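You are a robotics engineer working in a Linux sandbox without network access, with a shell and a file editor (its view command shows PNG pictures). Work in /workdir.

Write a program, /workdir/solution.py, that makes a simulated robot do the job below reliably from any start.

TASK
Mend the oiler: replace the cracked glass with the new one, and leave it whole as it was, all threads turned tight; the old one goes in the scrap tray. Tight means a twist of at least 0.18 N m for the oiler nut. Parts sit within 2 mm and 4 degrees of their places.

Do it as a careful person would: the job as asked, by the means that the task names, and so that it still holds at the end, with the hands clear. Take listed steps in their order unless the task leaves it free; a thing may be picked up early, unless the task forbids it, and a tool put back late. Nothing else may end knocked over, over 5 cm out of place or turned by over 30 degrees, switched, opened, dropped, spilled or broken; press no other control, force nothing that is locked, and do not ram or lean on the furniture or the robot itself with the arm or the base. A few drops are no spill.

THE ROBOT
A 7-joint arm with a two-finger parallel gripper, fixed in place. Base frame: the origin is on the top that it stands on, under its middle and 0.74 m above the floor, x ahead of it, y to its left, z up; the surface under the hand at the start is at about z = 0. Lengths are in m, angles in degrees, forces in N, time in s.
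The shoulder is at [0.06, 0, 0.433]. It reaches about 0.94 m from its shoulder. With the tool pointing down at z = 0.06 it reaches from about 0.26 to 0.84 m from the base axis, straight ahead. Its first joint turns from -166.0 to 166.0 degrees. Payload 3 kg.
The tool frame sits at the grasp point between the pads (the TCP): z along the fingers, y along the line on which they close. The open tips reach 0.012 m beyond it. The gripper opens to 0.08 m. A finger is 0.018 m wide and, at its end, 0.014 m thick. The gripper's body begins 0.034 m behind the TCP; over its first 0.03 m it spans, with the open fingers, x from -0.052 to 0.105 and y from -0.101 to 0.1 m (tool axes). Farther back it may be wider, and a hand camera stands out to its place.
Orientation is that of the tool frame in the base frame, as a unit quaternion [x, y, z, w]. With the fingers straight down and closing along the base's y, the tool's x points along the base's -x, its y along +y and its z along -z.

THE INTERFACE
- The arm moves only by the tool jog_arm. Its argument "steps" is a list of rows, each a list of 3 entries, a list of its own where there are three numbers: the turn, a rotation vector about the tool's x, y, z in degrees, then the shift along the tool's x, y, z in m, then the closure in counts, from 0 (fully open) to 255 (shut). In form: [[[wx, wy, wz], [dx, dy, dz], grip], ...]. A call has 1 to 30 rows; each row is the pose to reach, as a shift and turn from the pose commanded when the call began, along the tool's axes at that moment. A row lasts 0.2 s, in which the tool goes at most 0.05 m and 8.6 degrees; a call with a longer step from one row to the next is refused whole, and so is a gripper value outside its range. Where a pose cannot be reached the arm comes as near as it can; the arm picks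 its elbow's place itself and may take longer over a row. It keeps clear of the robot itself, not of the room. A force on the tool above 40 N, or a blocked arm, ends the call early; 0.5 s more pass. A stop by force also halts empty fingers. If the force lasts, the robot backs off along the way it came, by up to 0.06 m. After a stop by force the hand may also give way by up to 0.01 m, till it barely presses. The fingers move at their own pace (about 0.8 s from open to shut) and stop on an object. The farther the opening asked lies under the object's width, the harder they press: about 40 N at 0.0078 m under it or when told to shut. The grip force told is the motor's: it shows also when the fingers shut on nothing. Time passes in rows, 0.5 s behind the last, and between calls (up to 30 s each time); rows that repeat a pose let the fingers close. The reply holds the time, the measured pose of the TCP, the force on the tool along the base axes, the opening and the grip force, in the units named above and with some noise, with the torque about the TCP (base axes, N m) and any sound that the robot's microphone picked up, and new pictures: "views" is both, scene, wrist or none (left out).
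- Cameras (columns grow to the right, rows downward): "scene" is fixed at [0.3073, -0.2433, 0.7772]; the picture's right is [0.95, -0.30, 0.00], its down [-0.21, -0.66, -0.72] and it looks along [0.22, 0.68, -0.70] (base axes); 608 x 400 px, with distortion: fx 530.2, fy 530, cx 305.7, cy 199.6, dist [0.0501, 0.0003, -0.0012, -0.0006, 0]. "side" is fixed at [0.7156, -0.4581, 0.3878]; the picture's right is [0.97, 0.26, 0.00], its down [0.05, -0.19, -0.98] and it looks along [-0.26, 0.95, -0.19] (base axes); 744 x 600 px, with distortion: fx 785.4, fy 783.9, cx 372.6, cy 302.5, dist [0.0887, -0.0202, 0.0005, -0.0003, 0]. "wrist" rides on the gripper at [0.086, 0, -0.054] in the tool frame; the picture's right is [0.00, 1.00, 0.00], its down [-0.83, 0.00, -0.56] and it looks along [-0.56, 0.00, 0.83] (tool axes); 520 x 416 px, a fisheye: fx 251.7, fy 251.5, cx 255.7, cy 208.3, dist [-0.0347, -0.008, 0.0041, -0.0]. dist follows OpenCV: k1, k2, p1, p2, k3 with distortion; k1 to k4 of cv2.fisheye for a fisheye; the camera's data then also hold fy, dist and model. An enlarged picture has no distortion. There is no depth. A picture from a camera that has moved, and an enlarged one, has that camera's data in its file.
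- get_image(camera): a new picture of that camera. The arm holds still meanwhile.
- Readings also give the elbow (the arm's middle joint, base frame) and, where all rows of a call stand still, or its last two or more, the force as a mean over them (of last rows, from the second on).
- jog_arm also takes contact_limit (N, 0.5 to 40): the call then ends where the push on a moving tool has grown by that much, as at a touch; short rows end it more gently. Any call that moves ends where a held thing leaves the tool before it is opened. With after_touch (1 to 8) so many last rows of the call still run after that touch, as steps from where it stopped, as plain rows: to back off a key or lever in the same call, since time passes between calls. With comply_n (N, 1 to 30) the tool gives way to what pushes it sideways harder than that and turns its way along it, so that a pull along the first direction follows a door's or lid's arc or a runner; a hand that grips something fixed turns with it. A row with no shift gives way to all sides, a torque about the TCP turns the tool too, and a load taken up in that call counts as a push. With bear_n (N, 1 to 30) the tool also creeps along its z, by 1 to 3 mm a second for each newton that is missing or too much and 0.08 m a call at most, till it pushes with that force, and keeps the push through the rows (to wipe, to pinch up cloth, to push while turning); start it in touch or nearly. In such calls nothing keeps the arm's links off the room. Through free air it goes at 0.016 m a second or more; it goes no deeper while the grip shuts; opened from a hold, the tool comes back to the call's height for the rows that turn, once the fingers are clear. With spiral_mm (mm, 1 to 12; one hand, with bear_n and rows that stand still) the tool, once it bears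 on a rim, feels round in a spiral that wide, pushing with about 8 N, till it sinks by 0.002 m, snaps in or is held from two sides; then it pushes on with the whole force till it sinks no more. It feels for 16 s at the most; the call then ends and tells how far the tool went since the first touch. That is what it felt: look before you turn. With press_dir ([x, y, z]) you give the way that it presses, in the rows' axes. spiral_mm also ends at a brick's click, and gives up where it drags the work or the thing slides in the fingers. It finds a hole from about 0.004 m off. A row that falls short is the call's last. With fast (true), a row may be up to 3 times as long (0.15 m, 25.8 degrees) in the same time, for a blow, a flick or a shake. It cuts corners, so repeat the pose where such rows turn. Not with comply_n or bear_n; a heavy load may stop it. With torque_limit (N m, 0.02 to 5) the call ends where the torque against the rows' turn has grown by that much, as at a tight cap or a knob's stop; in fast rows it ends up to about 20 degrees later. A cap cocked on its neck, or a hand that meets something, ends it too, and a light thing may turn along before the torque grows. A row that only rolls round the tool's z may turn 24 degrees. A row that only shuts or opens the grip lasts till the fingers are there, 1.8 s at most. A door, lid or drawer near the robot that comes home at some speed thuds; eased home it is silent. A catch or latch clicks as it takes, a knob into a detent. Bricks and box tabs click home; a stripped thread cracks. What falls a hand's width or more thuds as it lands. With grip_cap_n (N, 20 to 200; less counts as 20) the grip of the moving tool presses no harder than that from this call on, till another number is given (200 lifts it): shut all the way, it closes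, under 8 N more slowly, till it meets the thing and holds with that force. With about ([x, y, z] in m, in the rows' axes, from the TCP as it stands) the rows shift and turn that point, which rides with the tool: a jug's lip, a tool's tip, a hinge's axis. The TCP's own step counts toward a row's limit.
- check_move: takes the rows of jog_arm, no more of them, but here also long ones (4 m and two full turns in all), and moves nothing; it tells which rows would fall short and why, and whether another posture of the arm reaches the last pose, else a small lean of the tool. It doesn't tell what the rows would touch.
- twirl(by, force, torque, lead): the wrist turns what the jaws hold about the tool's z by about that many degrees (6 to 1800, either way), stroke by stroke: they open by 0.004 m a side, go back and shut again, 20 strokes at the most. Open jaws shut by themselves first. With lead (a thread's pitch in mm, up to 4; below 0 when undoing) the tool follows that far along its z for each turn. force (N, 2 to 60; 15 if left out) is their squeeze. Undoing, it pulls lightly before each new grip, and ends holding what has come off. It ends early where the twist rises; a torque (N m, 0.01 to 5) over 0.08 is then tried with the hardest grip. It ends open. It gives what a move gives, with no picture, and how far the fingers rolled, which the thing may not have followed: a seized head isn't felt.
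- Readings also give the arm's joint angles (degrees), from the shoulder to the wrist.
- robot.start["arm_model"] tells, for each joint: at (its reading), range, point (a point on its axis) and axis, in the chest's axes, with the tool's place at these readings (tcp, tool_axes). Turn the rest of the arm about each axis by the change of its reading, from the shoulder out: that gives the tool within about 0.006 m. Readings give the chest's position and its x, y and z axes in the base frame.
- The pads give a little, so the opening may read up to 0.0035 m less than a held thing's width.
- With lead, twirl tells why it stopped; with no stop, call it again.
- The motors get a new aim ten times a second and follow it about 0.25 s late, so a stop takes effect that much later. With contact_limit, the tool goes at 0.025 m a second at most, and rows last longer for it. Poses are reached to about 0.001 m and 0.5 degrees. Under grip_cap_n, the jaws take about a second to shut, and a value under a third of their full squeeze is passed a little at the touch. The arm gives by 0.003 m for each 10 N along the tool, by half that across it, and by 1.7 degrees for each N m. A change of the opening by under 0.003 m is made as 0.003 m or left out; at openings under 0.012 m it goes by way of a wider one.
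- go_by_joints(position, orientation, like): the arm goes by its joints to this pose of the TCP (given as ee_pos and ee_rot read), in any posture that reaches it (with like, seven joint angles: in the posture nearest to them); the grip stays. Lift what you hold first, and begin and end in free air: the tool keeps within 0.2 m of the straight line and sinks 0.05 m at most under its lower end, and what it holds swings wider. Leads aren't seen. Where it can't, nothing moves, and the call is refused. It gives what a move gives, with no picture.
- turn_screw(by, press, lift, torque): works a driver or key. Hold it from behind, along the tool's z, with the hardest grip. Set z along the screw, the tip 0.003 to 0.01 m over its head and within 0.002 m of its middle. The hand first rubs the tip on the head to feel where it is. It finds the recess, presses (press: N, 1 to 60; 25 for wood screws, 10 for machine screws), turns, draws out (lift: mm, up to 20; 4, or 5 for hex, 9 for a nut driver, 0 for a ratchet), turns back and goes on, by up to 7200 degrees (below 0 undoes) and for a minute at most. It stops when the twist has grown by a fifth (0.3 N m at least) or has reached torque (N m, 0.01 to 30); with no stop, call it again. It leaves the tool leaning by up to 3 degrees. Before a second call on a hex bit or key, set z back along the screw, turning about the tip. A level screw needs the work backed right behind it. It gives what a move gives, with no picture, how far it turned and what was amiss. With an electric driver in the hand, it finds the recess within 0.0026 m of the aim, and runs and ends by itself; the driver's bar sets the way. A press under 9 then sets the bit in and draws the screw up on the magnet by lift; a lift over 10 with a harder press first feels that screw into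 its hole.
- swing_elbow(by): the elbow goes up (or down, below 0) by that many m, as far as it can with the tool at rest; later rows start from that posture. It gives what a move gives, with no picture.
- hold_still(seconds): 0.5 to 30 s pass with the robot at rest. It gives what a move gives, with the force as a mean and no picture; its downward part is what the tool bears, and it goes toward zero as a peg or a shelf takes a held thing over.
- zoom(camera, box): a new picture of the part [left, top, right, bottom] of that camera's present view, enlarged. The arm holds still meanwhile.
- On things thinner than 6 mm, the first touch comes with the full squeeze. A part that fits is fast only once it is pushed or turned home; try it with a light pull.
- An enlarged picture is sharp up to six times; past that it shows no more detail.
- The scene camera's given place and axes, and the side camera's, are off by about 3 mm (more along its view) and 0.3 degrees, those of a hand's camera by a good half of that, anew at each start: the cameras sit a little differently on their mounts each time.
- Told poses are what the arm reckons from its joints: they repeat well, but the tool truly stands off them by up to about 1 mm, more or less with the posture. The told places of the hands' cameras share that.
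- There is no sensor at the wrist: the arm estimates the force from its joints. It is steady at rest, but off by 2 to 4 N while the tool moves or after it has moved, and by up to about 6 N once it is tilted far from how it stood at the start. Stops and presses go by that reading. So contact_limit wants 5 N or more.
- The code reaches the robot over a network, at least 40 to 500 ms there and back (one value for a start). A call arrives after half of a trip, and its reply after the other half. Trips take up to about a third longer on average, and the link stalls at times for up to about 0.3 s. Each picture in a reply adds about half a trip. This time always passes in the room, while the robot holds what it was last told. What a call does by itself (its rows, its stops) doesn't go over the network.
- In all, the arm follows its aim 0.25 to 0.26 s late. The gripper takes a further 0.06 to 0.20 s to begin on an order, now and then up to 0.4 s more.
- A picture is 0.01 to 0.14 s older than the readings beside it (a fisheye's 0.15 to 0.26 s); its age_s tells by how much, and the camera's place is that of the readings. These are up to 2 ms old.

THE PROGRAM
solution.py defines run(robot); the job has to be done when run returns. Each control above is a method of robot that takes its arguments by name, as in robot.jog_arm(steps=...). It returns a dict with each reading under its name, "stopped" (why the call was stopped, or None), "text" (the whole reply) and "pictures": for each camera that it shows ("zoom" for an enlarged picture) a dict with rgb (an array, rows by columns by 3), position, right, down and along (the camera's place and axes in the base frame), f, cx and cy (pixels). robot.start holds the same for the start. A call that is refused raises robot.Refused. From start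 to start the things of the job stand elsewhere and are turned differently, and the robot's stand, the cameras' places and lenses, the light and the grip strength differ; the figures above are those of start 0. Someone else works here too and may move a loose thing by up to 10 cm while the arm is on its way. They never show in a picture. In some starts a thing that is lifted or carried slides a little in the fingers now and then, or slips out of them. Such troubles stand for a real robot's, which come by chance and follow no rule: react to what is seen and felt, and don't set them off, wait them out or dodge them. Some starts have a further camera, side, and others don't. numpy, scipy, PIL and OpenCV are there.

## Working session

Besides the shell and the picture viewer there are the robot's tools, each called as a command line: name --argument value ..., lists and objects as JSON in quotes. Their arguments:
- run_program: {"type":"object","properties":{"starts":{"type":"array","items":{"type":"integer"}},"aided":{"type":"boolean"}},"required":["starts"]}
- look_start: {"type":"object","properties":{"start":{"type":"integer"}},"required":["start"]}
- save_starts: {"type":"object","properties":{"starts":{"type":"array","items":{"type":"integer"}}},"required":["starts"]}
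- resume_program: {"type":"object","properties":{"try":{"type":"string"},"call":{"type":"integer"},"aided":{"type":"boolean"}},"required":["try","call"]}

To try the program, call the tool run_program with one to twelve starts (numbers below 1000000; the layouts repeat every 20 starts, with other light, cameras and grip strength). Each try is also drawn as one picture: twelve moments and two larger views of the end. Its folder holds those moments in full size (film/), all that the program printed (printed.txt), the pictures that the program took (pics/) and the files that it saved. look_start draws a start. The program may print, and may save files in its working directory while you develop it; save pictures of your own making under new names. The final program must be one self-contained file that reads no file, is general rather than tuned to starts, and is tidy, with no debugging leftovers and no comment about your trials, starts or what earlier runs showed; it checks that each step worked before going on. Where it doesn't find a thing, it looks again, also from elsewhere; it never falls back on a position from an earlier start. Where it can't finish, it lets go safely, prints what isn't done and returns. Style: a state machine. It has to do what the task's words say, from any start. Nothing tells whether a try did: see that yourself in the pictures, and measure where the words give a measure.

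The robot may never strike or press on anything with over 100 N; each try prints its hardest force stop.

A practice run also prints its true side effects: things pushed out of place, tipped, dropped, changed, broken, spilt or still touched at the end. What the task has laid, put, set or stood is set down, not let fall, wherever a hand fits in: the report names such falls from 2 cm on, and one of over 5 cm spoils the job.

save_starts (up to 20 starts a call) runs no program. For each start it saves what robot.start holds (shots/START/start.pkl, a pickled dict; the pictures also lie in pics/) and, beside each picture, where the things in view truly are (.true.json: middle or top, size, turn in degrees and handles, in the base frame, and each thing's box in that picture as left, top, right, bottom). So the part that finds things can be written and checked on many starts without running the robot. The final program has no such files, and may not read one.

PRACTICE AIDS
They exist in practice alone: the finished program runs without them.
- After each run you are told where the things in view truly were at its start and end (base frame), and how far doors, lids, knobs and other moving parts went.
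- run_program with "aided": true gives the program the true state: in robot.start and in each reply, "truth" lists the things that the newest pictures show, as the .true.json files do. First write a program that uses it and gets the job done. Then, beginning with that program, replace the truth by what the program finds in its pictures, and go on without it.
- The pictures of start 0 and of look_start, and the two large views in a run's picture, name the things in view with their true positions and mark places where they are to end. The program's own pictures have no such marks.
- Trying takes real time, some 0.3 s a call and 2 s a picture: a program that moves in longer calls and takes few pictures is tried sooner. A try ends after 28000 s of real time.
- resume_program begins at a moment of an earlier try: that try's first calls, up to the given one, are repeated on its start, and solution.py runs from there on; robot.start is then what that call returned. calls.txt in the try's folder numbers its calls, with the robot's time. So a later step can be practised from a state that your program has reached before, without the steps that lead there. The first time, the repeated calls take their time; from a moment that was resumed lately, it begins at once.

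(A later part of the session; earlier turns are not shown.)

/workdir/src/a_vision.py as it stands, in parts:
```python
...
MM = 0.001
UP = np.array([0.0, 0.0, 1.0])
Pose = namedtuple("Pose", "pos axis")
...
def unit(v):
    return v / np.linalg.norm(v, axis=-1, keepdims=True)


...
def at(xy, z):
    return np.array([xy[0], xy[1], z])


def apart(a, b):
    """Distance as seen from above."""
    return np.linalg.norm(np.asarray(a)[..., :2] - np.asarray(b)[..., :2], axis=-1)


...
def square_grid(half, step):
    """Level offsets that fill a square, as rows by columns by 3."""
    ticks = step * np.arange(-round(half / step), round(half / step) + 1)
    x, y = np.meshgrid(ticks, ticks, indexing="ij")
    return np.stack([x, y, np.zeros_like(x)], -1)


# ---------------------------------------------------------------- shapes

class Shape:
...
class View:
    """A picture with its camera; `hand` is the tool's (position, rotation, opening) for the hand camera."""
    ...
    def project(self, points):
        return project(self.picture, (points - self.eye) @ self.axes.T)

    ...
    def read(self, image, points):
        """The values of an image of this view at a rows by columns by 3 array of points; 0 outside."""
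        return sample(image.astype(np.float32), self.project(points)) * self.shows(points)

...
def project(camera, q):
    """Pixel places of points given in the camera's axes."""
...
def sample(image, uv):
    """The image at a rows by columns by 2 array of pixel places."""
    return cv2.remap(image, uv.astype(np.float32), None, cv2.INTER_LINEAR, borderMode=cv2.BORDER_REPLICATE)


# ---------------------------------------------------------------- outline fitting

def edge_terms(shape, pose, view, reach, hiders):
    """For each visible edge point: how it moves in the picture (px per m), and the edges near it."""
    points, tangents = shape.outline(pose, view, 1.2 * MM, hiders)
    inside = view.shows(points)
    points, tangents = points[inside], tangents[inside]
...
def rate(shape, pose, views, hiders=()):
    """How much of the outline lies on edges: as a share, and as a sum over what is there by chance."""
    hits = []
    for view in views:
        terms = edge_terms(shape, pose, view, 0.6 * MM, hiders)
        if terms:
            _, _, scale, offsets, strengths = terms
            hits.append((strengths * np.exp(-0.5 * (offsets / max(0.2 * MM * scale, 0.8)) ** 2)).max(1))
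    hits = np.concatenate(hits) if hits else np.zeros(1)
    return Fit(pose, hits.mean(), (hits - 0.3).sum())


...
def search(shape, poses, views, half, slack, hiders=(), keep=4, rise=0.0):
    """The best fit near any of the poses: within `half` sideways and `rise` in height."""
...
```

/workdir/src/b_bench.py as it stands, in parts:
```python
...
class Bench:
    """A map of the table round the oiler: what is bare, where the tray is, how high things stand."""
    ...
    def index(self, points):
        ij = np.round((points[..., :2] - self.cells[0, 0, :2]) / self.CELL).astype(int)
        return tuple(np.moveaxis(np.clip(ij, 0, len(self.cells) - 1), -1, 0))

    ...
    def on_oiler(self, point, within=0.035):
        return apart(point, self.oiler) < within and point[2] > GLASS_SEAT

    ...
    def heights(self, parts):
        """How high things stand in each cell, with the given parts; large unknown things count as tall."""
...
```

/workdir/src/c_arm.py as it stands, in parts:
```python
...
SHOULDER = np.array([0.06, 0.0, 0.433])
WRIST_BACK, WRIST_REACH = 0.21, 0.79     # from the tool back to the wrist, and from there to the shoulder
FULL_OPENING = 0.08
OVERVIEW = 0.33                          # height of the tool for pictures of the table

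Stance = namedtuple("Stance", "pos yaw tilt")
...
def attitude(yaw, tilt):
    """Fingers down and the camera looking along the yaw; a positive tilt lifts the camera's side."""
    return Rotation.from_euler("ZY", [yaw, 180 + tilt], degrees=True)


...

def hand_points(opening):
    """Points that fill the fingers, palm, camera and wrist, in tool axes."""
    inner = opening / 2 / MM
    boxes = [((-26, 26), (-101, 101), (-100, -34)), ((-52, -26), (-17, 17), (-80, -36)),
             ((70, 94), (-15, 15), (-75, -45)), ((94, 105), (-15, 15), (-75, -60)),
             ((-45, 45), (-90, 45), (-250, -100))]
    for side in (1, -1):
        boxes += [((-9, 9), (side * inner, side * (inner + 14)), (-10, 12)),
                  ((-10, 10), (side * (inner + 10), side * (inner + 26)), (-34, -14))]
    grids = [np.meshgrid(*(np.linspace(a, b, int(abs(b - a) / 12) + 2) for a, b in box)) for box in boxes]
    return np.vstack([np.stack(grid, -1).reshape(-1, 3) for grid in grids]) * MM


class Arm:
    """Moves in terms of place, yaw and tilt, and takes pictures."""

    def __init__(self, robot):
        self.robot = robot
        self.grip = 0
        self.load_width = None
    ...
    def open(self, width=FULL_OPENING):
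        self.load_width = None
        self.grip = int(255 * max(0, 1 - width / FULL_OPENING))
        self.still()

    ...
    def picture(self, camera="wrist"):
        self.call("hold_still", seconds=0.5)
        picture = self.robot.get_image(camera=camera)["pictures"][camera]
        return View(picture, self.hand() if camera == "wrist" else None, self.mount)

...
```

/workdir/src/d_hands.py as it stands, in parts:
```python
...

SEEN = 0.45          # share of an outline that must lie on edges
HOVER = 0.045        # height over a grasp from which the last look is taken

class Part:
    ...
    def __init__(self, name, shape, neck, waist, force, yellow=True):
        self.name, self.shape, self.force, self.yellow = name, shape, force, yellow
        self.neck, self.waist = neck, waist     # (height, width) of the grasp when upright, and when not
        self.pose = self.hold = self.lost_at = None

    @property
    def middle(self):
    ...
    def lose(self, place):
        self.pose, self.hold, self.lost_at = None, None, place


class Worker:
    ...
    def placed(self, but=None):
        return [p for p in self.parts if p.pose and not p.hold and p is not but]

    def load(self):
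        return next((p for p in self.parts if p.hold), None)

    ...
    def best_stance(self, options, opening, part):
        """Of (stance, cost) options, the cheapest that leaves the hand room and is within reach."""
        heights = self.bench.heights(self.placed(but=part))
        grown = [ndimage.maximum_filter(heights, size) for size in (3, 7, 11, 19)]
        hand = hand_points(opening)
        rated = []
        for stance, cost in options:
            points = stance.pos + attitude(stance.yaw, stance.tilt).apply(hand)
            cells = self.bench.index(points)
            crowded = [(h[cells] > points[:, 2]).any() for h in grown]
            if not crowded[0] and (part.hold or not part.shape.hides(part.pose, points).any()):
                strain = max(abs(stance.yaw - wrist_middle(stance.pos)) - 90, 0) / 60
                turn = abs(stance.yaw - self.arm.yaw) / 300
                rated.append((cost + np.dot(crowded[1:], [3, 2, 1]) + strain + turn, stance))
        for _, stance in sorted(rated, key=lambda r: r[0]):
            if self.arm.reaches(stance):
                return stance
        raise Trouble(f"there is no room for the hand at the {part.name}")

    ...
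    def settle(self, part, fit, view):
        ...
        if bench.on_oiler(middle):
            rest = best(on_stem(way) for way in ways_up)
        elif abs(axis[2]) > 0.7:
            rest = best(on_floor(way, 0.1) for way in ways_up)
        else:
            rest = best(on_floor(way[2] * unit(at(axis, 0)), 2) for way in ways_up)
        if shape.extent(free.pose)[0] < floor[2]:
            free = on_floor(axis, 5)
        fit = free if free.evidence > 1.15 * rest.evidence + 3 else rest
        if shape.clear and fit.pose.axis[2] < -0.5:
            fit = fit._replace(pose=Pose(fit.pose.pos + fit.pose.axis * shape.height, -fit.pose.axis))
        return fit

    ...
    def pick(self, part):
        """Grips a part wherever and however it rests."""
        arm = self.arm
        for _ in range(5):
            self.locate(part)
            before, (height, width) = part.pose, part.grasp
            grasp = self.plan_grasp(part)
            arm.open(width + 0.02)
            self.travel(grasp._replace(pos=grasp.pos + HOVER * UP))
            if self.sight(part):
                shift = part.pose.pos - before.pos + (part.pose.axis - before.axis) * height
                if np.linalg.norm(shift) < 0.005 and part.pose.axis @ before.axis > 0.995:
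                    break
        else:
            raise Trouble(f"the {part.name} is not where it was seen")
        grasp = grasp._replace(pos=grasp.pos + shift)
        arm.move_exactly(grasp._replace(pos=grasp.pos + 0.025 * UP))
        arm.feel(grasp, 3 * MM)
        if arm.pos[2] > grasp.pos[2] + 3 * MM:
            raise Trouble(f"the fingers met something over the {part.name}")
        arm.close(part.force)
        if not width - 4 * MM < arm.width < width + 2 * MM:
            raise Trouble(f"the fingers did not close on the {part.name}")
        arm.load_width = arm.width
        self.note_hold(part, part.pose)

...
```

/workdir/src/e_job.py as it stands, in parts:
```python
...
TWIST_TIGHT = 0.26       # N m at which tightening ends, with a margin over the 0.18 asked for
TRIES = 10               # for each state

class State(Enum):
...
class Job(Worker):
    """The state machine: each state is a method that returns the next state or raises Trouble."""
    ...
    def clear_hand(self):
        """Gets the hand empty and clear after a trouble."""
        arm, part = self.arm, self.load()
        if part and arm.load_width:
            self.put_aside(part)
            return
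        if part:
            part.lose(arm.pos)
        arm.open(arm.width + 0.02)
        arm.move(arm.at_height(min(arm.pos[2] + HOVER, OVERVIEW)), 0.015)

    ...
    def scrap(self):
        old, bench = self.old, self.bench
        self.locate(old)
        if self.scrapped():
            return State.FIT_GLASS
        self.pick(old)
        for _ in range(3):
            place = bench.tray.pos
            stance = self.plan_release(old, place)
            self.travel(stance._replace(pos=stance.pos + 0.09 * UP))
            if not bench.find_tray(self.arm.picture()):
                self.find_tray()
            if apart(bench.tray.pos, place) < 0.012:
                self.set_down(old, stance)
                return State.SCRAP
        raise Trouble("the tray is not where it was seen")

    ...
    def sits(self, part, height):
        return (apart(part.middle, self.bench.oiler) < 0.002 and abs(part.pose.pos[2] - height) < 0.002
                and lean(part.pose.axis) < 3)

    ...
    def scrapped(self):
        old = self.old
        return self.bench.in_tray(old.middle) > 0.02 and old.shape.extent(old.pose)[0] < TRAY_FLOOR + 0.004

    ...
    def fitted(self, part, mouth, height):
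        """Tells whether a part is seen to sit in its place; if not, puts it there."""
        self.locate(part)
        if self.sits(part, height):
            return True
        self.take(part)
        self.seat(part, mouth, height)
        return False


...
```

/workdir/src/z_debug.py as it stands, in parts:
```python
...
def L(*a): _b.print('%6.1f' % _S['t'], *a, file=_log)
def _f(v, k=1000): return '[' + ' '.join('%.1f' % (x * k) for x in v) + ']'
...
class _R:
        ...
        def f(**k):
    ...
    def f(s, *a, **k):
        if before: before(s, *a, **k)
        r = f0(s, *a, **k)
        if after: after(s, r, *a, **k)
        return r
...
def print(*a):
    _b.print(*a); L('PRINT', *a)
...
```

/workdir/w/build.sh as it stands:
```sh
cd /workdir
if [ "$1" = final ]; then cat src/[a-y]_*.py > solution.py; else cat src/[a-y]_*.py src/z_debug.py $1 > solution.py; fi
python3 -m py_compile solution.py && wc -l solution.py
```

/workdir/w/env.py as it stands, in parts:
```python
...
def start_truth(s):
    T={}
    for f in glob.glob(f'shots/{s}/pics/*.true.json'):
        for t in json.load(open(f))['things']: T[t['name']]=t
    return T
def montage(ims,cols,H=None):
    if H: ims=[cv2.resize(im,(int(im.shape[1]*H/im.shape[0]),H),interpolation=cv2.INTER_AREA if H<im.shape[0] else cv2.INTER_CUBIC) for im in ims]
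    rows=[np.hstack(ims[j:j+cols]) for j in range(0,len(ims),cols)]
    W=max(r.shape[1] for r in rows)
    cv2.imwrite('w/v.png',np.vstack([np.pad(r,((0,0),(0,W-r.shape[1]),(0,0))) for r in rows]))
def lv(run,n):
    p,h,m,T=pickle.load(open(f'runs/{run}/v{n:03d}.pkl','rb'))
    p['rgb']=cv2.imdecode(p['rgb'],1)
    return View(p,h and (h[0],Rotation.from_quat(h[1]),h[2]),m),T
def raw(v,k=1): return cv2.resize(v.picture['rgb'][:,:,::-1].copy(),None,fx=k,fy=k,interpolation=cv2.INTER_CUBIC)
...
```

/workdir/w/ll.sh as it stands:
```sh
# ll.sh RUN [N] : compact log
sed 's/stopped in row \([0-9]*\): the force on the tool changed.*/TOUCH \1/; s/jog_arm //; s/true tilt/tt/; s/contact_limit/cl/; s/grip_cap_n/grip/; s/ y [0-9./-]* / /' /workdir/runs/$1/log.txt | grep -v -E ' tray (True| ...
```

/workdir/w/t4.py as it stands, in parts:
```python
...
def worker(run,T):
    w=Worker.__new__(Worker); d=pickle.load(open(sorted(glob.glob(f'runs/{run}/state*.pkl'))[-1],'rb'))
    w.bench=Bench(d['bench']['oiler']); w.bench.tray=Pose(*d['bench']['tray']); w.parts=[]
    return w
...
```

```bash
cd /workdir && python3 - <<'E'
def sub(p,a,b):
    s=open(p).read(); assert s.count(a)==1,(p,a,s.count(a)); open(p,'w').write(s.replace(a,b))
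V,C,D,J='src/a_vision.py','src/c_arm.py','src/d_hands.py','src/e_job.py'
sub(V,'''# ---------------------------------------------------------------- outline fitting

''','''# ---------------------------------------------------------------- outline fitting

SEEN = 0.45          # share of an outline that must lie on edges


''')
sub(D,'''SEEN = 0.45          # share of an outline that must lie on edges
''','')
sub(V,'as a share, and as a sum over what is there by chance."""','as a share, and as a sum over the least that counts."""')
sub(V,'(hits - 0.3).sum()','(hits - SEEN).sum()')
sub(D,'free if free.evidence > 1.15 * rest.evidence + 3 else rest','free if free.score > 1.1 * rest.score else rest')
sub(C,'''             ((70, 94), (-15, 15), (-75, -45)), ((94, 105), (-15, 15), (-75, -60)),
             ((-45, 45), (-90, 45), (-250, -100))]
    for side in (1, -1):
        boxes += [((-9, 9), (side * inner, side * (inner + 14)), (-10, 12)),
                  ((-10, 10), (side * (inner + 10), side * (inner + 26)), (-34, -14))]
    grids = [np.meshgrid(*(np.linspace(a, b, int(abs(b - a) / 12) + 2) for a, b in box)) for box in boxes]
    return np.vstack([np.stack(grid, -1).reshape(-1, 3) for grid in grids]) * MM
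''','''             ((70, 94), (-15, 15), (-75, -45)), ((94, 105), (-15, 15), (-75, -60)),
             ((-45, 45), (-90, 45), (-250, -100))]
    for side in (1, -1):
        boxes += [((-9, 9), (side * inner, side * (inner + 14)), (-10, 12)),
                  ((-10, 10), (side * (inner + 10), side * (inner + 26)), (-34, -14))]
    return np.vstack([box_points(*box) for box in boxes])


def forearm_points(stance):
    """Points on the near face of the forearm's end, which stands out from the wrist towards the elbow."""
    along = attitude(stance.yaw, stance.tilt).apply(UP)
    wrist = stance.pos - WRIST_BACK * along
    across = unit(np.cross(along, at((SHOULDER + wrist) / 2, SHOULDER[2] + 0.15) - wrist))
    return wrist + FOREARM @ [np.cross(across, along), across, along]
''')
sub(C,'''def hand_points(opening):''','''def hand_points(opening):''')
sub(C,'''OVERVIEW = 0.33 ''','''FOREARM = box_points((0, 150), (-130, 130), (44, 45))
OVERVIEW = 0.33 ''')
sub(V,'''# ---------------------------------------------------------------- shapes
''','''def box_points(*spans):
    """Points that fill a box, given by its three spans in mm."""
    grid = np.meshgrid(*(np.linspace(a, b, int(abs(b - a) / 12) + 2) for a, b in spans))
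    return np.stack(grid, -1).reshape(-1, 3) * MM


# ---------------------------------------------------------------- shapes
''')
sub(D,'''            points = stance.pos + attitude(stance.yaw, stance.tilt).apply(hand)
''','''            points = np.vstack([stance.pos + attitude(stance.yaw, stance.tilt).apply(hand), forearm_points(stance)])
''')
sub(J,'TRIES = 10 ','TRIES = 15 ')
E
cat > w/t7.py <<'E'
exec(open('/workdir/w/env.py').read())
for s in (Stance(np.array([.5531,.0586,.0174]),59,45),Stance(np.array([.5548,.0569,.0164]),44,50)):
    p=forearm_points(s); d=apart(p,[.479,.228,0]); print(p[:,2].min(),[(r,p[d<r,2].min() if (d<r).any() else None) for r in (.007,.015,.03,.05)])
E
python3 w/t7.py
```

```text
0.09766641019960155 [(0.007, np.float64(0.14261702969225523)), (0.015, np.float64(0.13512525977681294)), (0.03, np.float64(0.12014171994592839)), (0.05, np.float64(0.10515818011504383))]
0.09409138106505405 [(0.007, None), (0.015, np.float64(0.19576441622290164)), (0.03, np.float64(0.17881891036326036)), (0.05, np.float64(0.15340065157379848))]
```

```bash
cd /workdir && cat > w/ed.py <<'E'
def sub(p,a,b):
    s=open('/workdir/'+p).read(); assert s.count(a)==1,(p,a,s.count(a)); open('/workdir/'+p,'w').write(s.replace(a,b))
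V,B,C,D,J,Z='src/a_vision.py','src/b_bench.py','src/c_arm.py','src/d_hands.py','src/e_job.py','src/z_debug.py'
E
python3 - <<'E'
exec(open('w/ed.py').read())
sub(D,'''        self.pose = self.hold = self.lost_at = None
''','''        self.pose = self.hold = self.lost_at = None
        self.fell = False                       # it is set down anew even if it fell into its place
''')
sub(D,'''        """Grips a part wherever and however it rests."""
        arm = self.arm
''','''        """Grips a part wherever and however it rests."""
        arm, part.fell = self.arm, False
''')
sub(J,'''            part.lose(arm.pos)
''','''            part.lose(arm.pos)
            part.fell = True
''')
sub(J,'''        if self.scrapped():
            return State.FIT_GLASS''','''        if self.scrapped() and not old.fell:
            return State.FIT_GLASS''')
sub(J,'''        if self.sits(part, height):
            return True''','''        if self.sits(part, height) and not part.fell:
            return True''')
E
cat > w/stress.py <<'E'

# practice only: drops of my own, to exercise the recoveries
def run(robot):
    rng = np.random.default_rng(int(robot.start['pictures']['wrist']['rgb'].sum()))
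    r = _R(robot); j = Job(r); st = {'fuse': None, 'left': 4, 'done': Counter()}
    call0 = Arm.call
    def call(s, control, **k):
        part = j.load()
        if not (part and s.load_width): st['fuse'] = None
        elif control == 'jog_arm' and len(k) == 1 and s.grip == 255:
            key = (part.name, j.new.pose is not None and j.bench.on_oiler(j.new.middle))
            if st['fuse'] is None:
                st['fuse'] = rng.integers(1, 36) if st['left'] and not st['done'][key] and rng.random() < PROB[part.name] else 10 ** 6
            rows = k['steps']
            if st['fuse'] < len(rows):
                n = st['fuse']; g = int(255 * max(0, 1 - (s.load_width + 0.008) / 0.08))
                rows = rows[:n] + [[a, b, g] for a, b, _ in rows[n:n + 3]]
                s.read(r.jog_arm(steps=rows)); st['left'] -= 1; st['done'][key] += 1
                L('DROP', part.name, _f(s.pos))
                k = dict(steps=[[[0, 0, 0], [0, 0, 0], 255]] * 2)
            else: st['fuse'] -= len(rows)
        return call0(s, control, **k)
    Arm.call = call
    j.run()
PROB = {'nut': 0.5, 'cover': 0.6, 'cracked glass': 0.6, 'new glass': 0.6}
E
sh w/build.sh w/stress.py
```

```text
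1469 solution.py
```

run_program --starts '[60,61,62,63,64,65,66,67,68,69]' --aided true

```text
start 60: the program ran to its end; ended at 302 s after 102 calls; force stops 0; side effects: none; picture: runs/041_start60/film.png
truly, at the start (base frame, m): glass middle [0.751, 0.271, 0.028], turned -65.0 degrees; oiler cover middle [0.55, 0.228, 0.128], turned 0.0 degrees; oiler nut middle [0.55, 0.228, 0.147], turned 0.0 degrees; cracked glass middle [0.55, 0.228, 0.096], turned 0.0 degrees; scrap tray top [0.45, 0.384, 0.004], turned 0.0 degrees
truly, at the end (base frame, m): glass middle [0.751, 0.271, 0.028], turned -65.0 degrees; oiler cover middle [0.55, 0.228, 0.128], turned 0.0 degrees; oiler nut middle [0.546, 0.176, 0.008], turned -43.0 degrees; cracked glass middle [0.55, 0.228, 0.096], turned 0.0 degrees; scrap tray top [0.45, 0.384, 0.004], turned 0.0 degrees; scrap tray middle [0.45, 0.384, 0.011], turned 0.0 degrees
Trying to lay the nut aside: the part has slipped out of the fingers.
Trying to lay the nut aside: there is no room for the hand at the nut.
Trying to lay the nut aside: there is no room for the hand at the nut.
Trying to lay the nut aside: there is no room for the hand at the nut.
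Trying to lay the nut aside: there is no room for the hand at the nut.
Trying to lay the nut aside: there is no room for the hand at the nut.
Trying to lay the nut aside: there is no room for the hand at the nut.
Trying to lay the nut aside: there is no room for the hand at the nut.
Trying to lay the nut aside: there is no room for the hand at the nut.
Trying to lay the nut aside: there is no room for the hand at the nut.
Trying to lay the nut aside: there is no room for the hand at the nut.
Trying to lay the nut aside: there is no room for the hand at the nut.
Trying to lay the nut aside: there is no room for the hand at the nut.
Trying to lay the nut aside: there is no room for the hand at the nut.
Trying to lay the nut aside: there is no room for the hand at the nut.
Not done: lay the nut aside; lay the cover aside; put the cracked glass in the scrap tray; seat the new glass; put the cover back; set the nut on its thread; screw the nut down; turn the nut tight; check the work.

start 61: the program ran to its end; ended at 521 s after 272 calls; force stops 0; side effects: none; picture: runs/041_start61/film.png
truly, at the start (base frame, m): glass middle [0.5, 0.297, 0.028], turned 47.0 degrees; oiler cover middle [0.409, 0.369, 0.128], turned -135.0 degrees; oiler nut middle [0.409, 0.369, 0.147], turned -135.0 degrees; cracked glass middle [0.409, 0.369, 0.096], turned -135.0 degrees; scrap tray top [0.436, 0.519, 0.004], turned -172.0 degrees
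truly, at the end (base frame, m): 
Trying to put the cover back: the part has slipped out of the fingers.
Trying to set the nut on its thread: the part has slipped out of the fingers.
Trying to set the nut on its thread: there is no room for the hand at the nut.
Trying to set the nut on its thread: there is no room for the hand at the nut.
Trying to set the nut on its thread: there is no room for the hand at the nut.
Trying to set the nut on its thread: there is no room for the hand at the nut.
Trying to set the nut on its thread: there is no room for the hand at the nut.
Trying to set the nut on its thread: there is no room for the hand at the nut.
Trying to set the nut on its thread: there is no room for the hand at the nut.
Trying to set the nut on its thread: there is no room for the hand at the nut.
Trying to set the nut on its thread: there is no room for the hand at the nut.
Trying to set the nut on its thread: there is no room for the hand at the nut.
Trying to set the nut on its thread: there is no room for the hand at the nut.
Trying to set the nut on its thread: there is no room for the hand at the nut.
Trying to set the nut on its thread: there is no room for the hand at the nut.
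Trying to set the nut on its thread: there is no room for the hand at the nut.
Not done: set the nut on its thread; screw the nut down; turn the nut tight; check the work.

start 62: the program ran to its end; ended at 3023 s after 1243 calls; force stops 0; side effects: ol glass old was dropped, not set down; picture: runs/041_start62/film.png
truly, at the start (base frame, m): glass middle [0.727, 0.184, 0.028], turned 72.0 degrees; oiler cover middle [0.55, 0.178, 0.128], turned 0.0 degrees; oiler nut middle [0.55, 0.178, 0.147], turned 0.0 degrees; cracked glass middle [0.55, 0.178, 0.096], turned 0.0 degrees; scrap tray top [0.302, 0.209, 0.004], turned 28.0 degrees
truly, at the end (base frame, m): glass middle [0.727, 0.184, 0.028], turned 72.0 degrees; oiler cover middle [0.526, 0.316, 0.011], turned 45.0 degrees; oiler nut middle [0.526, 0.04, 0.008], turned 38.0 degrees; cracked glass middle [0.211, 0.452, 0.025], turned -35.0 degrees; scrap tray top [0.302, 0.209, 0.004], turned 28.0 degrees; scrap tray middle [0.302, 0.209, 0.011], turned 28.0 degrees
Trying to put the cracked glass in the scrap tray: the part has slipped out of the fingers.
Trying to put the cracked glass in the scrap tray: the cracked glass is nowhere to be seen.
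Trying to put the cracked glass in the scrap tray: the cracked glass is nowhere to be seen.
Trying to put the cracked glass in the scrap tray: the cracked glass is nowhere to be seen.
Trying to put the cracked glass in the scrap tray: the cracked glass is nowhere to be seen.
Trying to put the cracked glass in the scrap tray: the cracked glass is nowhere to be seen.
Trying to put the cracked glass in the scrap tray: the cracked glass is nowhere to be seen.
Trying to put the cracked glass in the scrap tray: the cracked glass is nowhere to be seen.
Trying to put the cracked glass in the scrap tray: the cracked glass is nowhere to be seen.
Trying to put the cracked glass in the scrap tray: the cracked glass is nowhere to be seen.
Trying to put the cracked glass in the scrap tray: the cracked glass is nowhere to be seen.
Trying to put the cracked glass in the scrap tray: the cracked glass is nowhere to be seen.
Trying to put the cracked glass in the scrap tray: the cracked glass is nowhere to be seen.
Trying to put the cracked glass in the scrap tray: the cracked glass is nowhere to be seen.
Trying to put the cracked glass in the scrap tray: the cracked glass is nowhere to be seen.
Not done: put the cracked glass in the scrap tray; seat the new glass; put the cover back; set the nut on its thread; screw the nut down; turn the nut tight; check the work.

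start 63: the program ran to its end; ended at 742 s after 307 calls; force stops 0; side effects: none; picture: runs/041_start63/film.png
truly, at the start (base frame, m): glass middle [0.42, 0.271, 0.028], turned 115.0 degrees; oiler cover middle [0.5, 0.178, 0.128], turned 0.0 degrees; oiler nut middle [0.5, 0.178, 0.147], turned 0.0 degrees; cracked glass middle [0.5, 0.178, 0.096], turned 0.0 degrees; scrap tray top [0.345, 0.088, 0.004], turned -15.0 degrees; parts bin middle [0.02, 0.528, 0.063], turned 88.0 degrees
truly, at the end (base frame, m): glass middle [0.5, 0.178, 0.096], turned 110.0 degrees; oiler cover middle [0.5, 0.179, 0.128], turned 0.0 degrees; oiler nut middle [0.5, 0.178, 0.147], turned 31.0 degrees; cracked glass middle [0.355, 0.081, 0.032], turned 0.0 degrees; scrap tray top [0.345, 0.088, 0.004], turned -15.0 degrees; scrap tray middle [0.345, 0.088, 0.011], turned -15.0 degrees
Trying to seat the new glass: the part has slipped out of the fingers.
Trying to put the cover back: the part has slipped out of the fingers.
The oiler is mended, its nut took 0.28 N m, and the old glass is in the tray.

start 64: the program ran to its end; ended at 686 s after 288 calls; force stops 0; side effects: none; picture: runs/041_start64/film.png
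truly, at the start (base frame, m): glass middle [0.551, -0.015, 0.028], turned 128.0 degrees; oiler cover middle [0.55, 0.178, 0.128], turned 0.0 degrees; oiler nut middle [0.55, 0.178, 0.147], turned 0.0 degrees; cracked glass middle [0.55, 0.178, 0.096], turned 0.0 degrees; scrap tray top [0.473, 0.316, 0.004], turned -2.0 degrees
truly, at the end (base frame, m): glass middle [0.55, 0.178, 0.096], turned 128.0 degrees; oiler cover middle [0.551, 0.178, 0.128], turned 0.0 degrees; oiler nut middle [0.55, 0.178, 0.147], turned -166.0 degrees; cracked glass middle [0.479, 0.315, 0.032], turned 0.0 degrees; scrap tray top [0.473, 0.316, 0.004], turned -2.0 degrees; scrap tray middle [0.473, 0.316, 0.011], turned -2.0 degrees
Trying to lay the nut aside: the part has slipped out of the fingers.
Trying to lay the cover aside: the part has slipped out of the fingers.
The oiler is mended, its nut took 0.27 N m, and the old glass is in the tray.

start 65: the program ran to its end; ended at 728 s after 293 calls; force stops 0; side effects: none; picture: runs/041_start65/film.png
truly, at the start (base frame, m): glass middle [0.329, 0.236, 0.028], turned 49.0 degrees; oiler cover middle [0.409, 0.369, 0.128], turned -135.0 degrees; oiler nut middle [0.409, 0.369, 0.147], turned -135.0 degrees; cracked glass middle [0.409, 0.369, 0.096], turned -135.0 degrees; scrap tray top [0.548, 0.542, 0.004], turned -100.0 degrees
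truly, at the end (base frame, m): glass middle [0.409, 0.369, 0.096], turned 49.0 degrees; oiler cover middle [0.409, 0.369, 0.128], turned -153.0 degrees; oiler nut middle [0.409, 0.369, 0.147], turned 120.0 degrees; cracked glass middle [0.544, 0.536, 0.032], turned -135.0 degrees; scrap tray top [0.548, 0.542, 0.004], turned -100.0 degrees; scrap tray middle [0.548, 0.542, 0.011], turned -100.0 degrees
Trying to put the cover back: the part has slipped out of the fingers.
The oiler is mended, its nut took 0.29 N m, and the old glass is in the tray.

start 66: the program ran to its end; ended at 774 s after 314 calls; force stops 0; side effects: none; picture: runs/041_start66/film.png
truly, at the start (base frame, m): glass middle [0.302, 0.504, 0.028], turned 34.0 degrees; oiler cover middle [0.157, 0.479, 0.128], turned 45.0 degrees; oiler nut middle [0.157, 0.479, 0.147], turned 45.0 degrees; cracked glass middle [0.157, 0.479, 0.096], turned 45.0 degrees; scrap tray top [0.104, 0.305, 0.004], turned 40.0 degrees
truly, at the end (base frame, m): glass middle [0.157, 0.479, 0.096], turned 25.0 degrees; oiler cover middle [0.157, 0.48, 0.128], turned 24.0 degrees; oiler nut middle [0.157, 0.479, 0.147], turned 98.0 degrees; cracked glass middle [0.105, 0.308, 0.032], turned 15.0 degrees; scrap tray top [0.104, 0.305, 0.004], turned 40.0 degrees; scrap tray middle [0.104, 0.305, 0.011], turned 40.0 degrees
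Trying to lay the cover aside: the part has slipped out of the fingers.
Trying to put the cracked glass in the scrap tray: the part has slipped out of the fingers.
Trying to set the nut on its thread: the part has slipped out of the fingers.
The oiler is mended, its nut took 0.28 N m, and the old glass is in the tray.

start 67: the program ran to its end; ended at 1992 s after 1122 calls; force stops 0; side effects: none; picture: runs/041_start67/film.png
truly, at the start (base frame, m): glass middle [0.538, 0.36, 0.028], turned -76.0 degrees; oiler cover middle [0.479, 0.228, 0.128], turned -135.0 degrees; oiler nut middle [0.479, 0.228, 0.147], turned -135.0 degrees; cracked glass middle [0.479, 0.228, 0.096], turned -135.0 degrees; scrap tray top [0.671, 0.305, 0.004], turned -162.0 degrees
truly, at the end (base frame, m): glass middle [0.479, 0.228, 0.096], turned -76.0 degrees; oiler cover middle [0.479, 0.227, 0.128], turned -166.0 degrees; oiler nut middle [0.479, 0.228, 0.147], turned 137.0 degrees; cracked glass middle [0.671, 0.301, 0.032], turned -135.0 degrees; scrap tray top [0.671, 0.305, 0.004], turned -162.0 degrees; scrap tray middle [0.671, 0.305, 0.011], turned -162.0 degrees
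Trying to put the cracked glass in the scrap tray: the part has slipped out of the fingers.
Trying to set the nut on its thread: the part has slipped out of the fingers.
Trying to set the nut on its thread: the part has slipped out of the fingers.
Trying to set the nut on its thread: the part has slipped out of the fingers.
Trying to set the nut on its thread: the nut could not be stood up.
Trying to set the nut on its thread: the nut could not be stood up.
Trying to set the nut on its thread: the nut could not be stood up.
Trying to set the nut on its thread: the nut could not be stood up.
Trying to set the nut on its thread: the nut could not be stood up.
Trying to set the nut on its thread: the nut could not be stood up.
Trying to set the nut on its thread: the part has slipped out of the fingers.
The oiler is mended, its nut took 0.28 N m, and the old glass is in the tray.

start 68: the program ran to its end; ended at 450 s after 213 calls; force stops 0; side effects: none; picture: runs/041_start68/film.png
truly, at the start (base frame, m): glass middle [0.264, 0.389, 0.028], turned -93.0 degrees; oiler cover middle [0.409, 0.369, 0.128], turned -135.0 degrees; oiler nut middle [0.409, 0.369, 0.147], turned -135.0 degrees; cracked glass middle [0.409, 0.369, 0.096], turned -135.0 degrees; scrap tray top [0.51, 0.533, 0.004], turned -137.0 degrees
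truly, at the end (base frame, m): glass middle [0.291, 0.344, 0.025], turned -151.0 degrees; oiler cover middle [0.337, 0.489, 0.011], turned -151.0 degrees; oiler nut middle [0.507, 0.27, 0.008], turned 137.0 degrees; cracked glass middle [0.512, 0.535, 0.032], turned -135.0 degrees; scrap tray top [0.51, 0.533, 0.004], turned -137.0 degrees; scrap tray middle [0.51, 0.533, 0.011], turned -137.0 degrees
Trying to lay the cover aside: the part has slipped out of the fingers.
Trying to put the cracked glass in the scrap tray: the part has slipped out of the fingers.
Trying to seat the new glass: the part has slipped out of the fingers.
Trying to seat the new glass: the part has slipped out of the fingers.
Trying to seat the new glass: there is no room for the hand at the new glass.
Trying to seat the new glass: there is no room for the hand at the new glass.
Trying to seat the new glass: there is no room for the hand at the new glass.
Trying to seat the new glass: there is no room for the hand at the new glass.
Trying to seat the new glass: there is no room for the hand at the new glass.
Trying to seat the new glass: there is no room for the hand at the new glass.
Trying to seat the new glass: there is no room for the hand at the new glass.
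Trying to seat the new glass: there is no room for the hand at the new glass.
Trying to seat the new glass: there is no room for the hand at the new glass.
Trying to seat the new glass: there is no room for the hand at the new glass.
Trying to seat the new glass: there is no room for the hand at the new glass.
Trying to seat the new glass: there is no room for the hand at the new glass.
Trying to seat the new glass: there is no room for the hand at the new glass.
Not done: seat the new glass; put the cover back; set the nut on its thread; screw the nut down; turn the nut tight; check the work.

start 69: the program ran to its end; ended at 687 s after 285 calls; force stops 0; side effects: none; picture: runs/041_start69/film.png
truly, at the start (base frame, m): glass middle [0.239, 0.239, 0.028], turned -33.0 degrees; oiler cover middle [0.409, 0.298, 0.128], turned -135.0 degrees; oiler nut middle [0.409, 0.298, 0.147], turned -135.0 degrees; cracked glass middle [0.409, 0.298, 0.096], turned -135.0 degrees; scrap tray top [0.613, 0.337, 0.004], turned -98.0 degrees
truly, at the end (base frame, m): glass middle [0.409, 0.299, 0.096], turned -33.0 degrees; oiler cover middle [0.408, 0.298, 0.128], turned -145.0 degrees; oiler nut middle [0.409, 0.298, 0.147], turned 123.0 degrees; cracked glass middle [0.607, 0.333, 0.032], turned -150.0 degrees; scrap tray top [0.613, 0.337, 0.004], turned -98.0 degrees; scrap tray middle [0.613, 0.337, 0.011], turned -98.0 degrees
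Trying to lay the nut aside: the part has slipped out of the fingers.
Trying to lay the cover aside: the part has slipped out of the fingers.
The oiler is mended, its nut took 0.29 N m, and the old glass is in the tray.
```

```bash
cd /workdir && cat > w/dr.sh <<'E'
# dr.sh RUN K N : N compact lines from the K-th drop/slip on
n=$(grep -n "slipped" /workdir/runs/$1/log.txt | sed -n "$2p" | cut -d: -f1)
sh /workdir/w/ll.sh $1 100000 > /tmp/ll.txt; n=$(grep -n "slipped" /tmp/ll.txt | sed -n "$2p" | cut -d: -f1)
tail -n +$((n-2)) /tmp/ll.txt | grep -v "STATE" | head -$3
E
for a in "60 1 7" "61 2 7" "62 1 14" "68 3 22"; do set -- $a; echo "== $1"; sh w/dr.sh 041_start$1 $2 $3; done
python3 - <<'E'
exec(open('/workdir/w/env.py').read())
ims=[]
for s in (60,61,68):
    run=f'041_start{s}'; n=len(glob.glob(f'runs/{run}/v*.pkl')); v,T=lv(run,n); ims.append(raw(v))
montage(ims,3,360)
E
```

```text
== 60
 244.1   stance [526.2 90.4 14.5] yaw 115 (59) tilt -0
 248.3 DROP nut [542.7 156.1 197.3]
 249.8 PRINT Trying to lay the nut aside: the part has slipped out of the fingers.
 252.4  find nut [542.9 156.3 197.1]
 261.8   v017 settle nut score 0.38 ev -17 [559.9 224.9 160.3] lean 30.5 ERR [14.8 45.0 159.2] tt 0
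 266.5   v018 settle nut score 0.58 ev 33 [546.1 176.4 -0.0] lean 0.0 ERR [0.1 0.4 -0.0] tt 0
 266.5 PRINT Trying to lay the nut aside: there is no room for the hand at the nut.
== 61
 475.0  picked nut [0.1 -0.0 14.9]
 477.9 DROP nut [269.5 392.8 140.6]
 479.3 PRINT Trying to set the nut on its thread: the part has slipped out of the fingers.
 482.0  find nut [269.4 393.2 139.5]
 489.4   v042 settle nut score 0.61 ev 59 [341.4 425.2 16.0] lean 180.0 
 489.4 PRINT Trying to set the nut on its thread: there is no room for the hand at the nut.
 494.9 PRINT Trying to set the nut on its thread: there is no room for the hand at the nut.
== 62
 331.9   stance [308.2 211.9 56.7] yaw 149 (64) tilt 0
 336.7 DROP cracked glass [414.5 214.6 220.2]
 339.4 PRINT Trying to put the cracked glass in the scrap tray: the part has slipped out of the fingers.
 342.0  find cracked glass [414.8 215.0 219.8]
 351.0   v023 settle cracked glass score 0.33 ev -126 [248.1 197.7 23.1] lean 48.0 ERR [16.9 -257.2 16.5] tt 90
 357.4   v024 settle cracked glass score 0.58 ev 132 [226.3 475.5 25.0] lean 89.9 ERR [-0.4 1.0 0.1] tt 90
 363.5   v025 settle cracked glass score 0.34 ev -115 [250.1 203.9 25.5] lean 48.2 ERR [18.9 -251.5 18.8] tt 90
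 370.0   v026 settle cracked glass score 0.39 ev -68 [309.7 211.1 27.0] lean 85.7 ERR [92.6 -267.6 4.0] tt 90
 386.3   v028 settle cracked glass score 0.43 ev -18 [306.4 211.9 31.1] lean 94.4 ERR [101.8 -213.4 4.0] tt 90
 405.4   v031 settle cracked glass score 0.40 ev -50 [381.7 201.5 23.2] lean 40.9 ERR [155.2 -241.3 19.0] tt 90
 411.8   v032 settle cracked glass score 0.45 ev 0 [269.8 179.2 19.4] lean 43.3 ERR [42.1 -281.5 14.4] tt 90
 421.8   v034 settle cracked glass score 0.44 ev -8 [250.8 155.7 16.6] lean 41.8 ERR [23.4 -304.5 12.0] tt 90
 428.0   v035 settle cracked glass score 0.29 ev -170 [358.5 264.0 33.4] lean 62.3 ERR [125.5 -198.5 21.2] tt 90
 434.3   v036 settle cracked glass score 0.44 ev -10 [270.1 177.3 22.8] lean 43.2 ERR [42.4 -283.4 17.9] tt 90
== 68
 374.6  picked new glass [0.0 0.0 52.9]
 376.0    #157 {} [263.8 389.3 93.9] w 42.3 F [0.0, -0.9, -0.7] g 0.0 tz 0.02  stopped in row 4: the held thing left the tool; the commanded pose is n
 376.0 PRINT Trying to seat the new glass: the part has slipped out of the fingers.
 378.6  find new glass [263.8 389.3 93.9]
 387.6   v030 settle new glass score 0.65 ev 209 [264.3 391.0 -0.2] lean 0.1 ERR [-0.7 1.0 -0.7] tt 0
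 387.6   stance [264.3 390.9 52.8] yaw 197 (90) tilt 0
 398.1   v031 settle new glass score 0.72 ev 287 [264.7 389.8 -0.2] lean 0.2 ERR [-0.3 -0.3 -0.7] tt 0
 403.8    #176 {'cl': 6} [264.3 390.3 52.9] w 70.2 F [1.2, -1.2, 1.9] g 0.1 tz 0.17  
 405.6    #177 {'grip': 25} [264.3 390.4 53.0] w 49.7 F [1.3, -1.2, 1.7] g 22.4 tz 0.15  
 405.6  picked new glass [0.2 0.0 53.2]
 409.8 DROP new glass [264.2 390.1 220.8]
 412.4 PRINT Trying to seat the new glass: the part has slipped out of the fingers.
 414.9  find new glass [264.2 390.1 220.6]
 419.6   v033 settle new glass score 0.55 ev 106 [277.2 369.8 25.1] lean 90.2 ERR [-0.2 1.9 0.0] tt 90
 419.6 PRINT Trying to seat the new glass: there is no room for the hand at the new glass.
 426.4 PRINT Trying to seat the new glass: there is no room for the hand at the new glass.
 428.5 PRINT Trying to seat the new glass: there is no room for the hand at the new glass.
 430.8 PRINT Trying to seat the new glass: there is no room for the hand at the new glass.
 432.6 PRINT Trying to seat the new glass: there is no room for the hand at the new glass.
 434.5 PRINT Trying to seat the new glass: there is no room for the hand at the new glass.
 436.4 PRINT Trying to seat the new glass: there is no room for the hand at the new glass.
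 438.3 PRINT Trying to seat the new glass: there is no room for the hand at the new glass.
```

View /workdir/w/v.png

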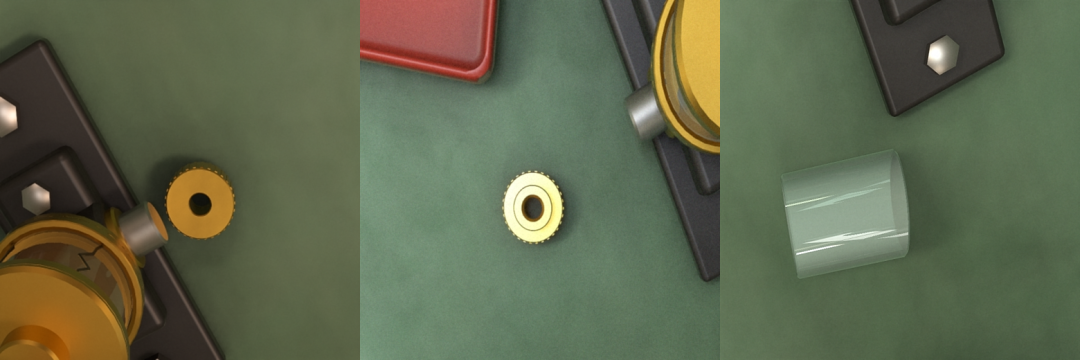

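```bash
cd /workdir && cat >> w/env.py <<'E'
def state_of(run,k=-1):
    d=pickle.load(open(sorted(glob.glob(f'runs/{run}/state*.pkl'),key=lambda f:int(f.split('state')[-1][:-4]))[k],'rb'))
    class A: pass
    import unittest.mock as um
    with um.patch.dict(globals(),{'Arm':lambda r:A()}): w=Job(None)
    w.bench=Bench(d['bench']['oiler']); vars(w.bench).update(d['bench']); w.bench.tray=w.bench.tray and Pose(*w.bench.tray)
    for p,(a,b,c) in zip(w.parts,d['parts']): p.pose,p.hold,p.lost_at=a and Pose(*a),b and Pose(*b),c
    w.arm.yaw=90; w.arm.reaches=lambda s:True; w.arm.width=0.05
    return w
def hmap(w,but=None,half=90,k=2):
    h=w.bench.heights(w.placed(but=but)); im=cv2.applyColorMap((np.sqrt(h/0.155)*255).astype(np.uint8),cv2.COLORMAP_VIRIDIS)
    im[~w.bench.bare&(h==0)]=90
    if but: cv2.circle(im,tuple(int(x) for x in w.bench.index(but.middle)[::-1]),int(but.shape.radius/0.003),(0,0,255),1)
    c=len(im)//2; return cv2.resize(im[c-half:c+half,c-half:c+half][::-1,::-1],None,fx=k,fy=k,interpolation=cv2.INTER_NEAREST)
E
grep "v024 settle" runs/041_start62/log.txt | cut -c1-150; python3 - <<'E'
exec(open('/workdir/w/env.py').read())
ims=[]
for s,n in ((60,'nut'),(61,'nut'),(68,'new')):
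    w=state_of(f'041_start{s}'); ims.append(hmap(w,getattr(w,n)))
ims.append(raw(lv('041_start62',24)[0]))
montage(ims,4,330)
E
sh w/dr.sh 041_start67 4 24 | grep -v "'cl'\|grip"
```

```text
 357.4   v024 settle cracked glass score 0.58 ev 132 [226.3 475.5 25.0] lean 89.9 y 0.73/0.34 ERR [-0.4 1.0 0.1] true tilt 90
 700.7   stance [511.9 26.8 15.7] yaw 60 (12) tilt 15
 702.8    #331 {} [511.7 26.8 45.3] w 0.0 F [0.8, 1.4, -0.7] g 23.4 tz 0.03  stopped in row 3: the held thing left the tool; the commanded pose is now
 702.8 PRINT Trying to set the nut on its thread: the part has slipped out of the fingers.
 706.1  find nut [511.7 26.8 45.3]
 721.7   v052 settle nut score 0.54 ev 30 [505.2 18.9 13.9] lean 89.3 ERR [-0.9 -0.1 0.0] tt 90
 721.7   stance [511.1 29.4 15.6] yaw 60 (12) tilt 15
 732.8   v053 settle nut score 0.81 ev 129 [505.6 18.8 14.0] lean 89.8 ERR [-0.4 -0.3 0.0] tt 90
 742.1  picked nut [11.3 0.0 4.9]
 742.1   stance [511.7 29.3 15.7] yaw 60 (11) tilt 15
 754.1   v054 settle nut score 0.79 ev 122 [504.9 18.4 14.0] lean 89.8 ERR [-0.2 -0.7 -0.0] tt 90
 754.1   stance [510.8 28.8 15.6] yaw 60 (12) tilt 15
 762.0   v055 settle nut score 0.79 ev 123 [505.0 18.6 14.0] lean 89.8 ERR [-0.1 -0.5 0.0] tt 90
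 771.0  picked nut [10.7 -0.0 5.1]
 771.0   stance [510.7 28.7 16.1] yaw 60 (11) tilt 15
 782.9   v056 settle nut score 0.81 ev 130 [505.0 18.6 14.0] lean 89.8 ERR [-0.1 -0.5 -0.0] tt 90
 782.9   stance [510.9 29.0 15.6] yaw 60 (12) tilt 15
 791.0   v057 settle nut score 0.81 ev 130 [504.8 18.5 14.0] lean 89.7 ERR [-0.3 -0.6 -0.0] tt 90
```

View /workdir/w/v.png

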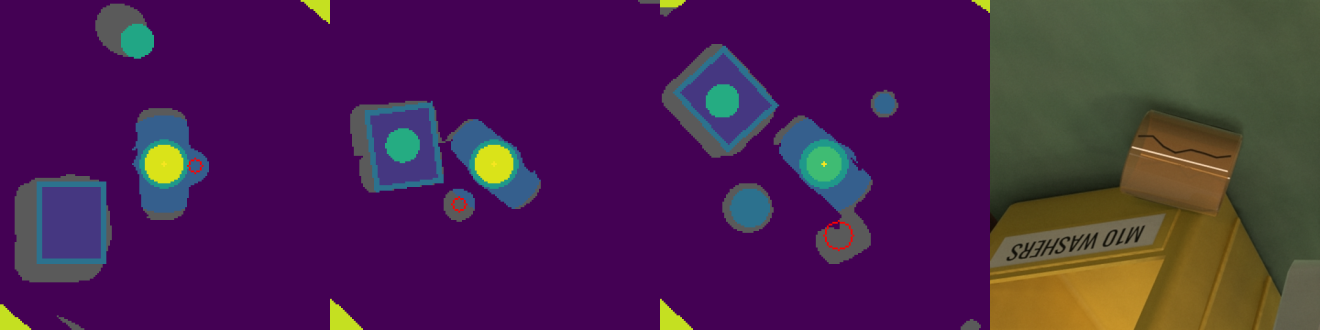

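```bash
cd /workdir && python3 - <<'E'
exec(open('/workdir/w/env.py').read())
run='041_start60'; w=state_of(run); o=w.bench.oiler; print(o)
ims=[]
L=open(f'runs/{run}/log.txt').read()
ns=[int(x) for x in re.findall(r'v(\d+) tray',L)][:2]; print(ns)
for n,z in ((ns[0]-5,0.012),(ns[1],0.012)):
    v,_=lv(run,n); g=o+square_grid(0.1,0.0005)+z*UP
    im=sample(v.picture['rgb'],v.project(g))[:,:,::-1].copy()
    im=(255*(im/255)**0.6).astype(np.uint8)
    for k in range(0,401,20): im[k,::4]=255 if k%100==0 else 150; im[::4,k]=255 if k%100==0 else 150
    ims.append(im)
st=pickle.load(open('shots/0/start.pkl','rb')); v=View(st['pictures']['side']); T=start_truth(0); o=np.array(T['oiler nut']['centre']); 
yy,zz=np.meshgrid(np.linspace(-.1,.1,401),np.linspace(.18,-.02,401)); g=np.stack([o[0]+yy,o[1]+0*yy,zz],-1)
im=sample(v.picture['rgb'],v.project(g))[:,:,::-1].copy(); im=(255*(im/255)**0.6).astype(np.uint8)
for k in range(0,401,20): im[k,::4]=255 if k%100==60 else 150; im[::4,k]=255 if k%100==0 else 150
ims.append(im); montage(ims,3)
E
```

```text
[0.55 0.23 0.  ]
[10, 11]
```

View /workdir/w/v.png

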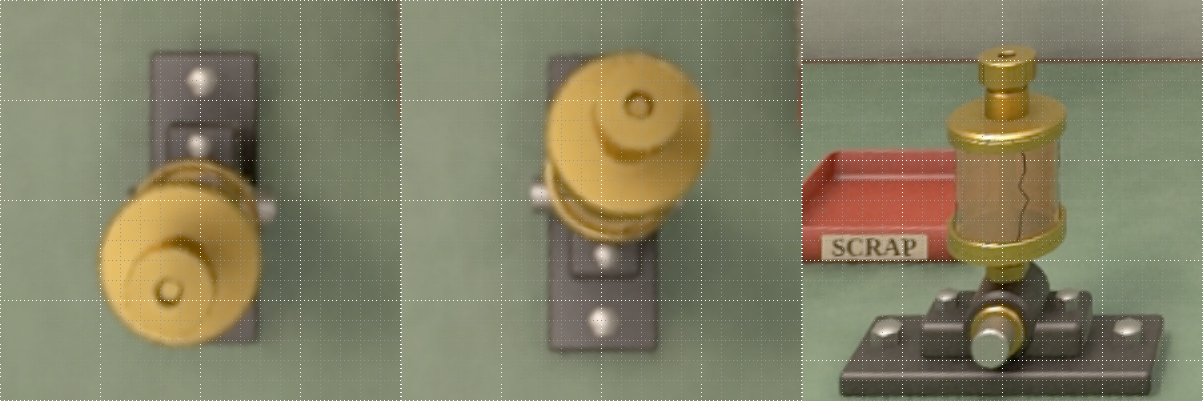

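```bash
cd /workdir && python3 - <<'E'
import glob,re,numpy as np
good,bad=[],[]
for f in sorted(glob.glob('runs/0[34]*/log.txt')):
    for l in open(f):
        m=re.search(r'v(\d+) settle (.*) score ([\d.]+) ev -?\d+ \[(.*?)\] lean ([\d.]+) y ([\d.-]+)/([\d.-]+)(?: ERR \[(.*?)\])?',l)
        if not m or float(m.group(3))<0.45: continue
        z=float(m.group(4).split()[2])
        if z>60: continue
        e=m.group(8) and np.abs(np.array(m.group(8).split(),float)).max()
        rec=(f[5:16],m.group(1),m.group(2),float(m.group(3)),float(m.group(6)),float(m.group(7)),e)
        (good if e is not None and e<6 else bad).append(rec)
print(len(good),len(bad))
print('good with around>0.1',[g for g in good if g[5]>0.1][:8])
print('good low',sorted(good,key=lambda g:g[3])[:5])
B=[b for b in bad if not b[0].startswith('041_start61') and (b[4]>0.18)==(b[2]!='new glass')]
print(len(B))
for b in sorted(B,key=lambda b:-b[3])[:14]: print(b)
E
```

```text
524 50
good with around>0.1 [('030_start22', '045', 'cracked glass', 0.68, 0.56, 0.24, np.float64(0.8)), ('030_start28', '023', 'cracked glass', 0.65, 0.72, 0.18, np.float64(0.7)), ('030_start28', '042', 'cracked glass', 0.61, 0.54, 0.16, np.float64(0.9)), ('030_start29', '042', 'cracked glass', 0.61, 0.57, 0.15, np.float64(1.1)), ('032_start26', '051', 'cracked glass', 0.7, 0.7, 0.11, np.float64(1.1)), ('033_start26', '016', 'cracked glass', 0.7, 0.72, 0.13, np.float64(0.7)), ('034_start32', '046', 'cracked glass', 0.62, 0.62, 0.23, np.float64(0.8)), ('034_start33', '042', 'cracked glass', 0.62, 0.61, 0.14, np.float64(0.8))]
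good low [('040_start46', '012', 'new glass', 0.52, 0.0, 0.0, np.float64(0.8)), ('041_start62', '130', 'cracked glass', 0.54, 0.73, 0.34, np.float64(1.0)), ('041_start62', '252', 'cracked glass', 0.54, 0.73, 0.35, np.float64(1.0)), ('041_start62', '286', 'cracked glass', 0.54, 0.72, 0.34, np.float64(1.0)), ('041_start62', '381', 'cracked glass', 0.54, 0.74, 0.34, np.float64(0.9))]
11
('041_start67', '116', 'nut', 0.74, 0.96, 0.0, None)
('034_start36', '038', 'nut', 0.64, 0.9, 0.0, np.float64(8.3))
('041_start67', '115', 'nut', 0.55, 0.93, 0.0, None)
('041_start62', '337', 'cracked glass', 0.53, 0.57, 0.54, np.float64(668.6))
('041_start62', '087', 'cracked glass', 0.5, 0.38, 0.36, np.float64(652.6))
('041_start62', '308', 'cracked glass', 0.5, 0.63, 0.56, np.float64(665.8))
('041_start62', '178', 'cracked glass', 0.49, 0.43, 0.36, np.float64(651.4))
('041_start62', '270', 'cracked glass', 0.49, 0.52, 0.38, np.float64(652.1))
('041_start62', '307', 'cracked glass', 0.48, 0.41, 0.38, np.float64(652.4))
('041_start62', '121', 'cracked glass', 0.47, 0.43, 0.33, np.float64(638.6))
('041_start62', '400', 'cracked glass', 0.45, 0.43, 0.32, np.float64(640.0))
```

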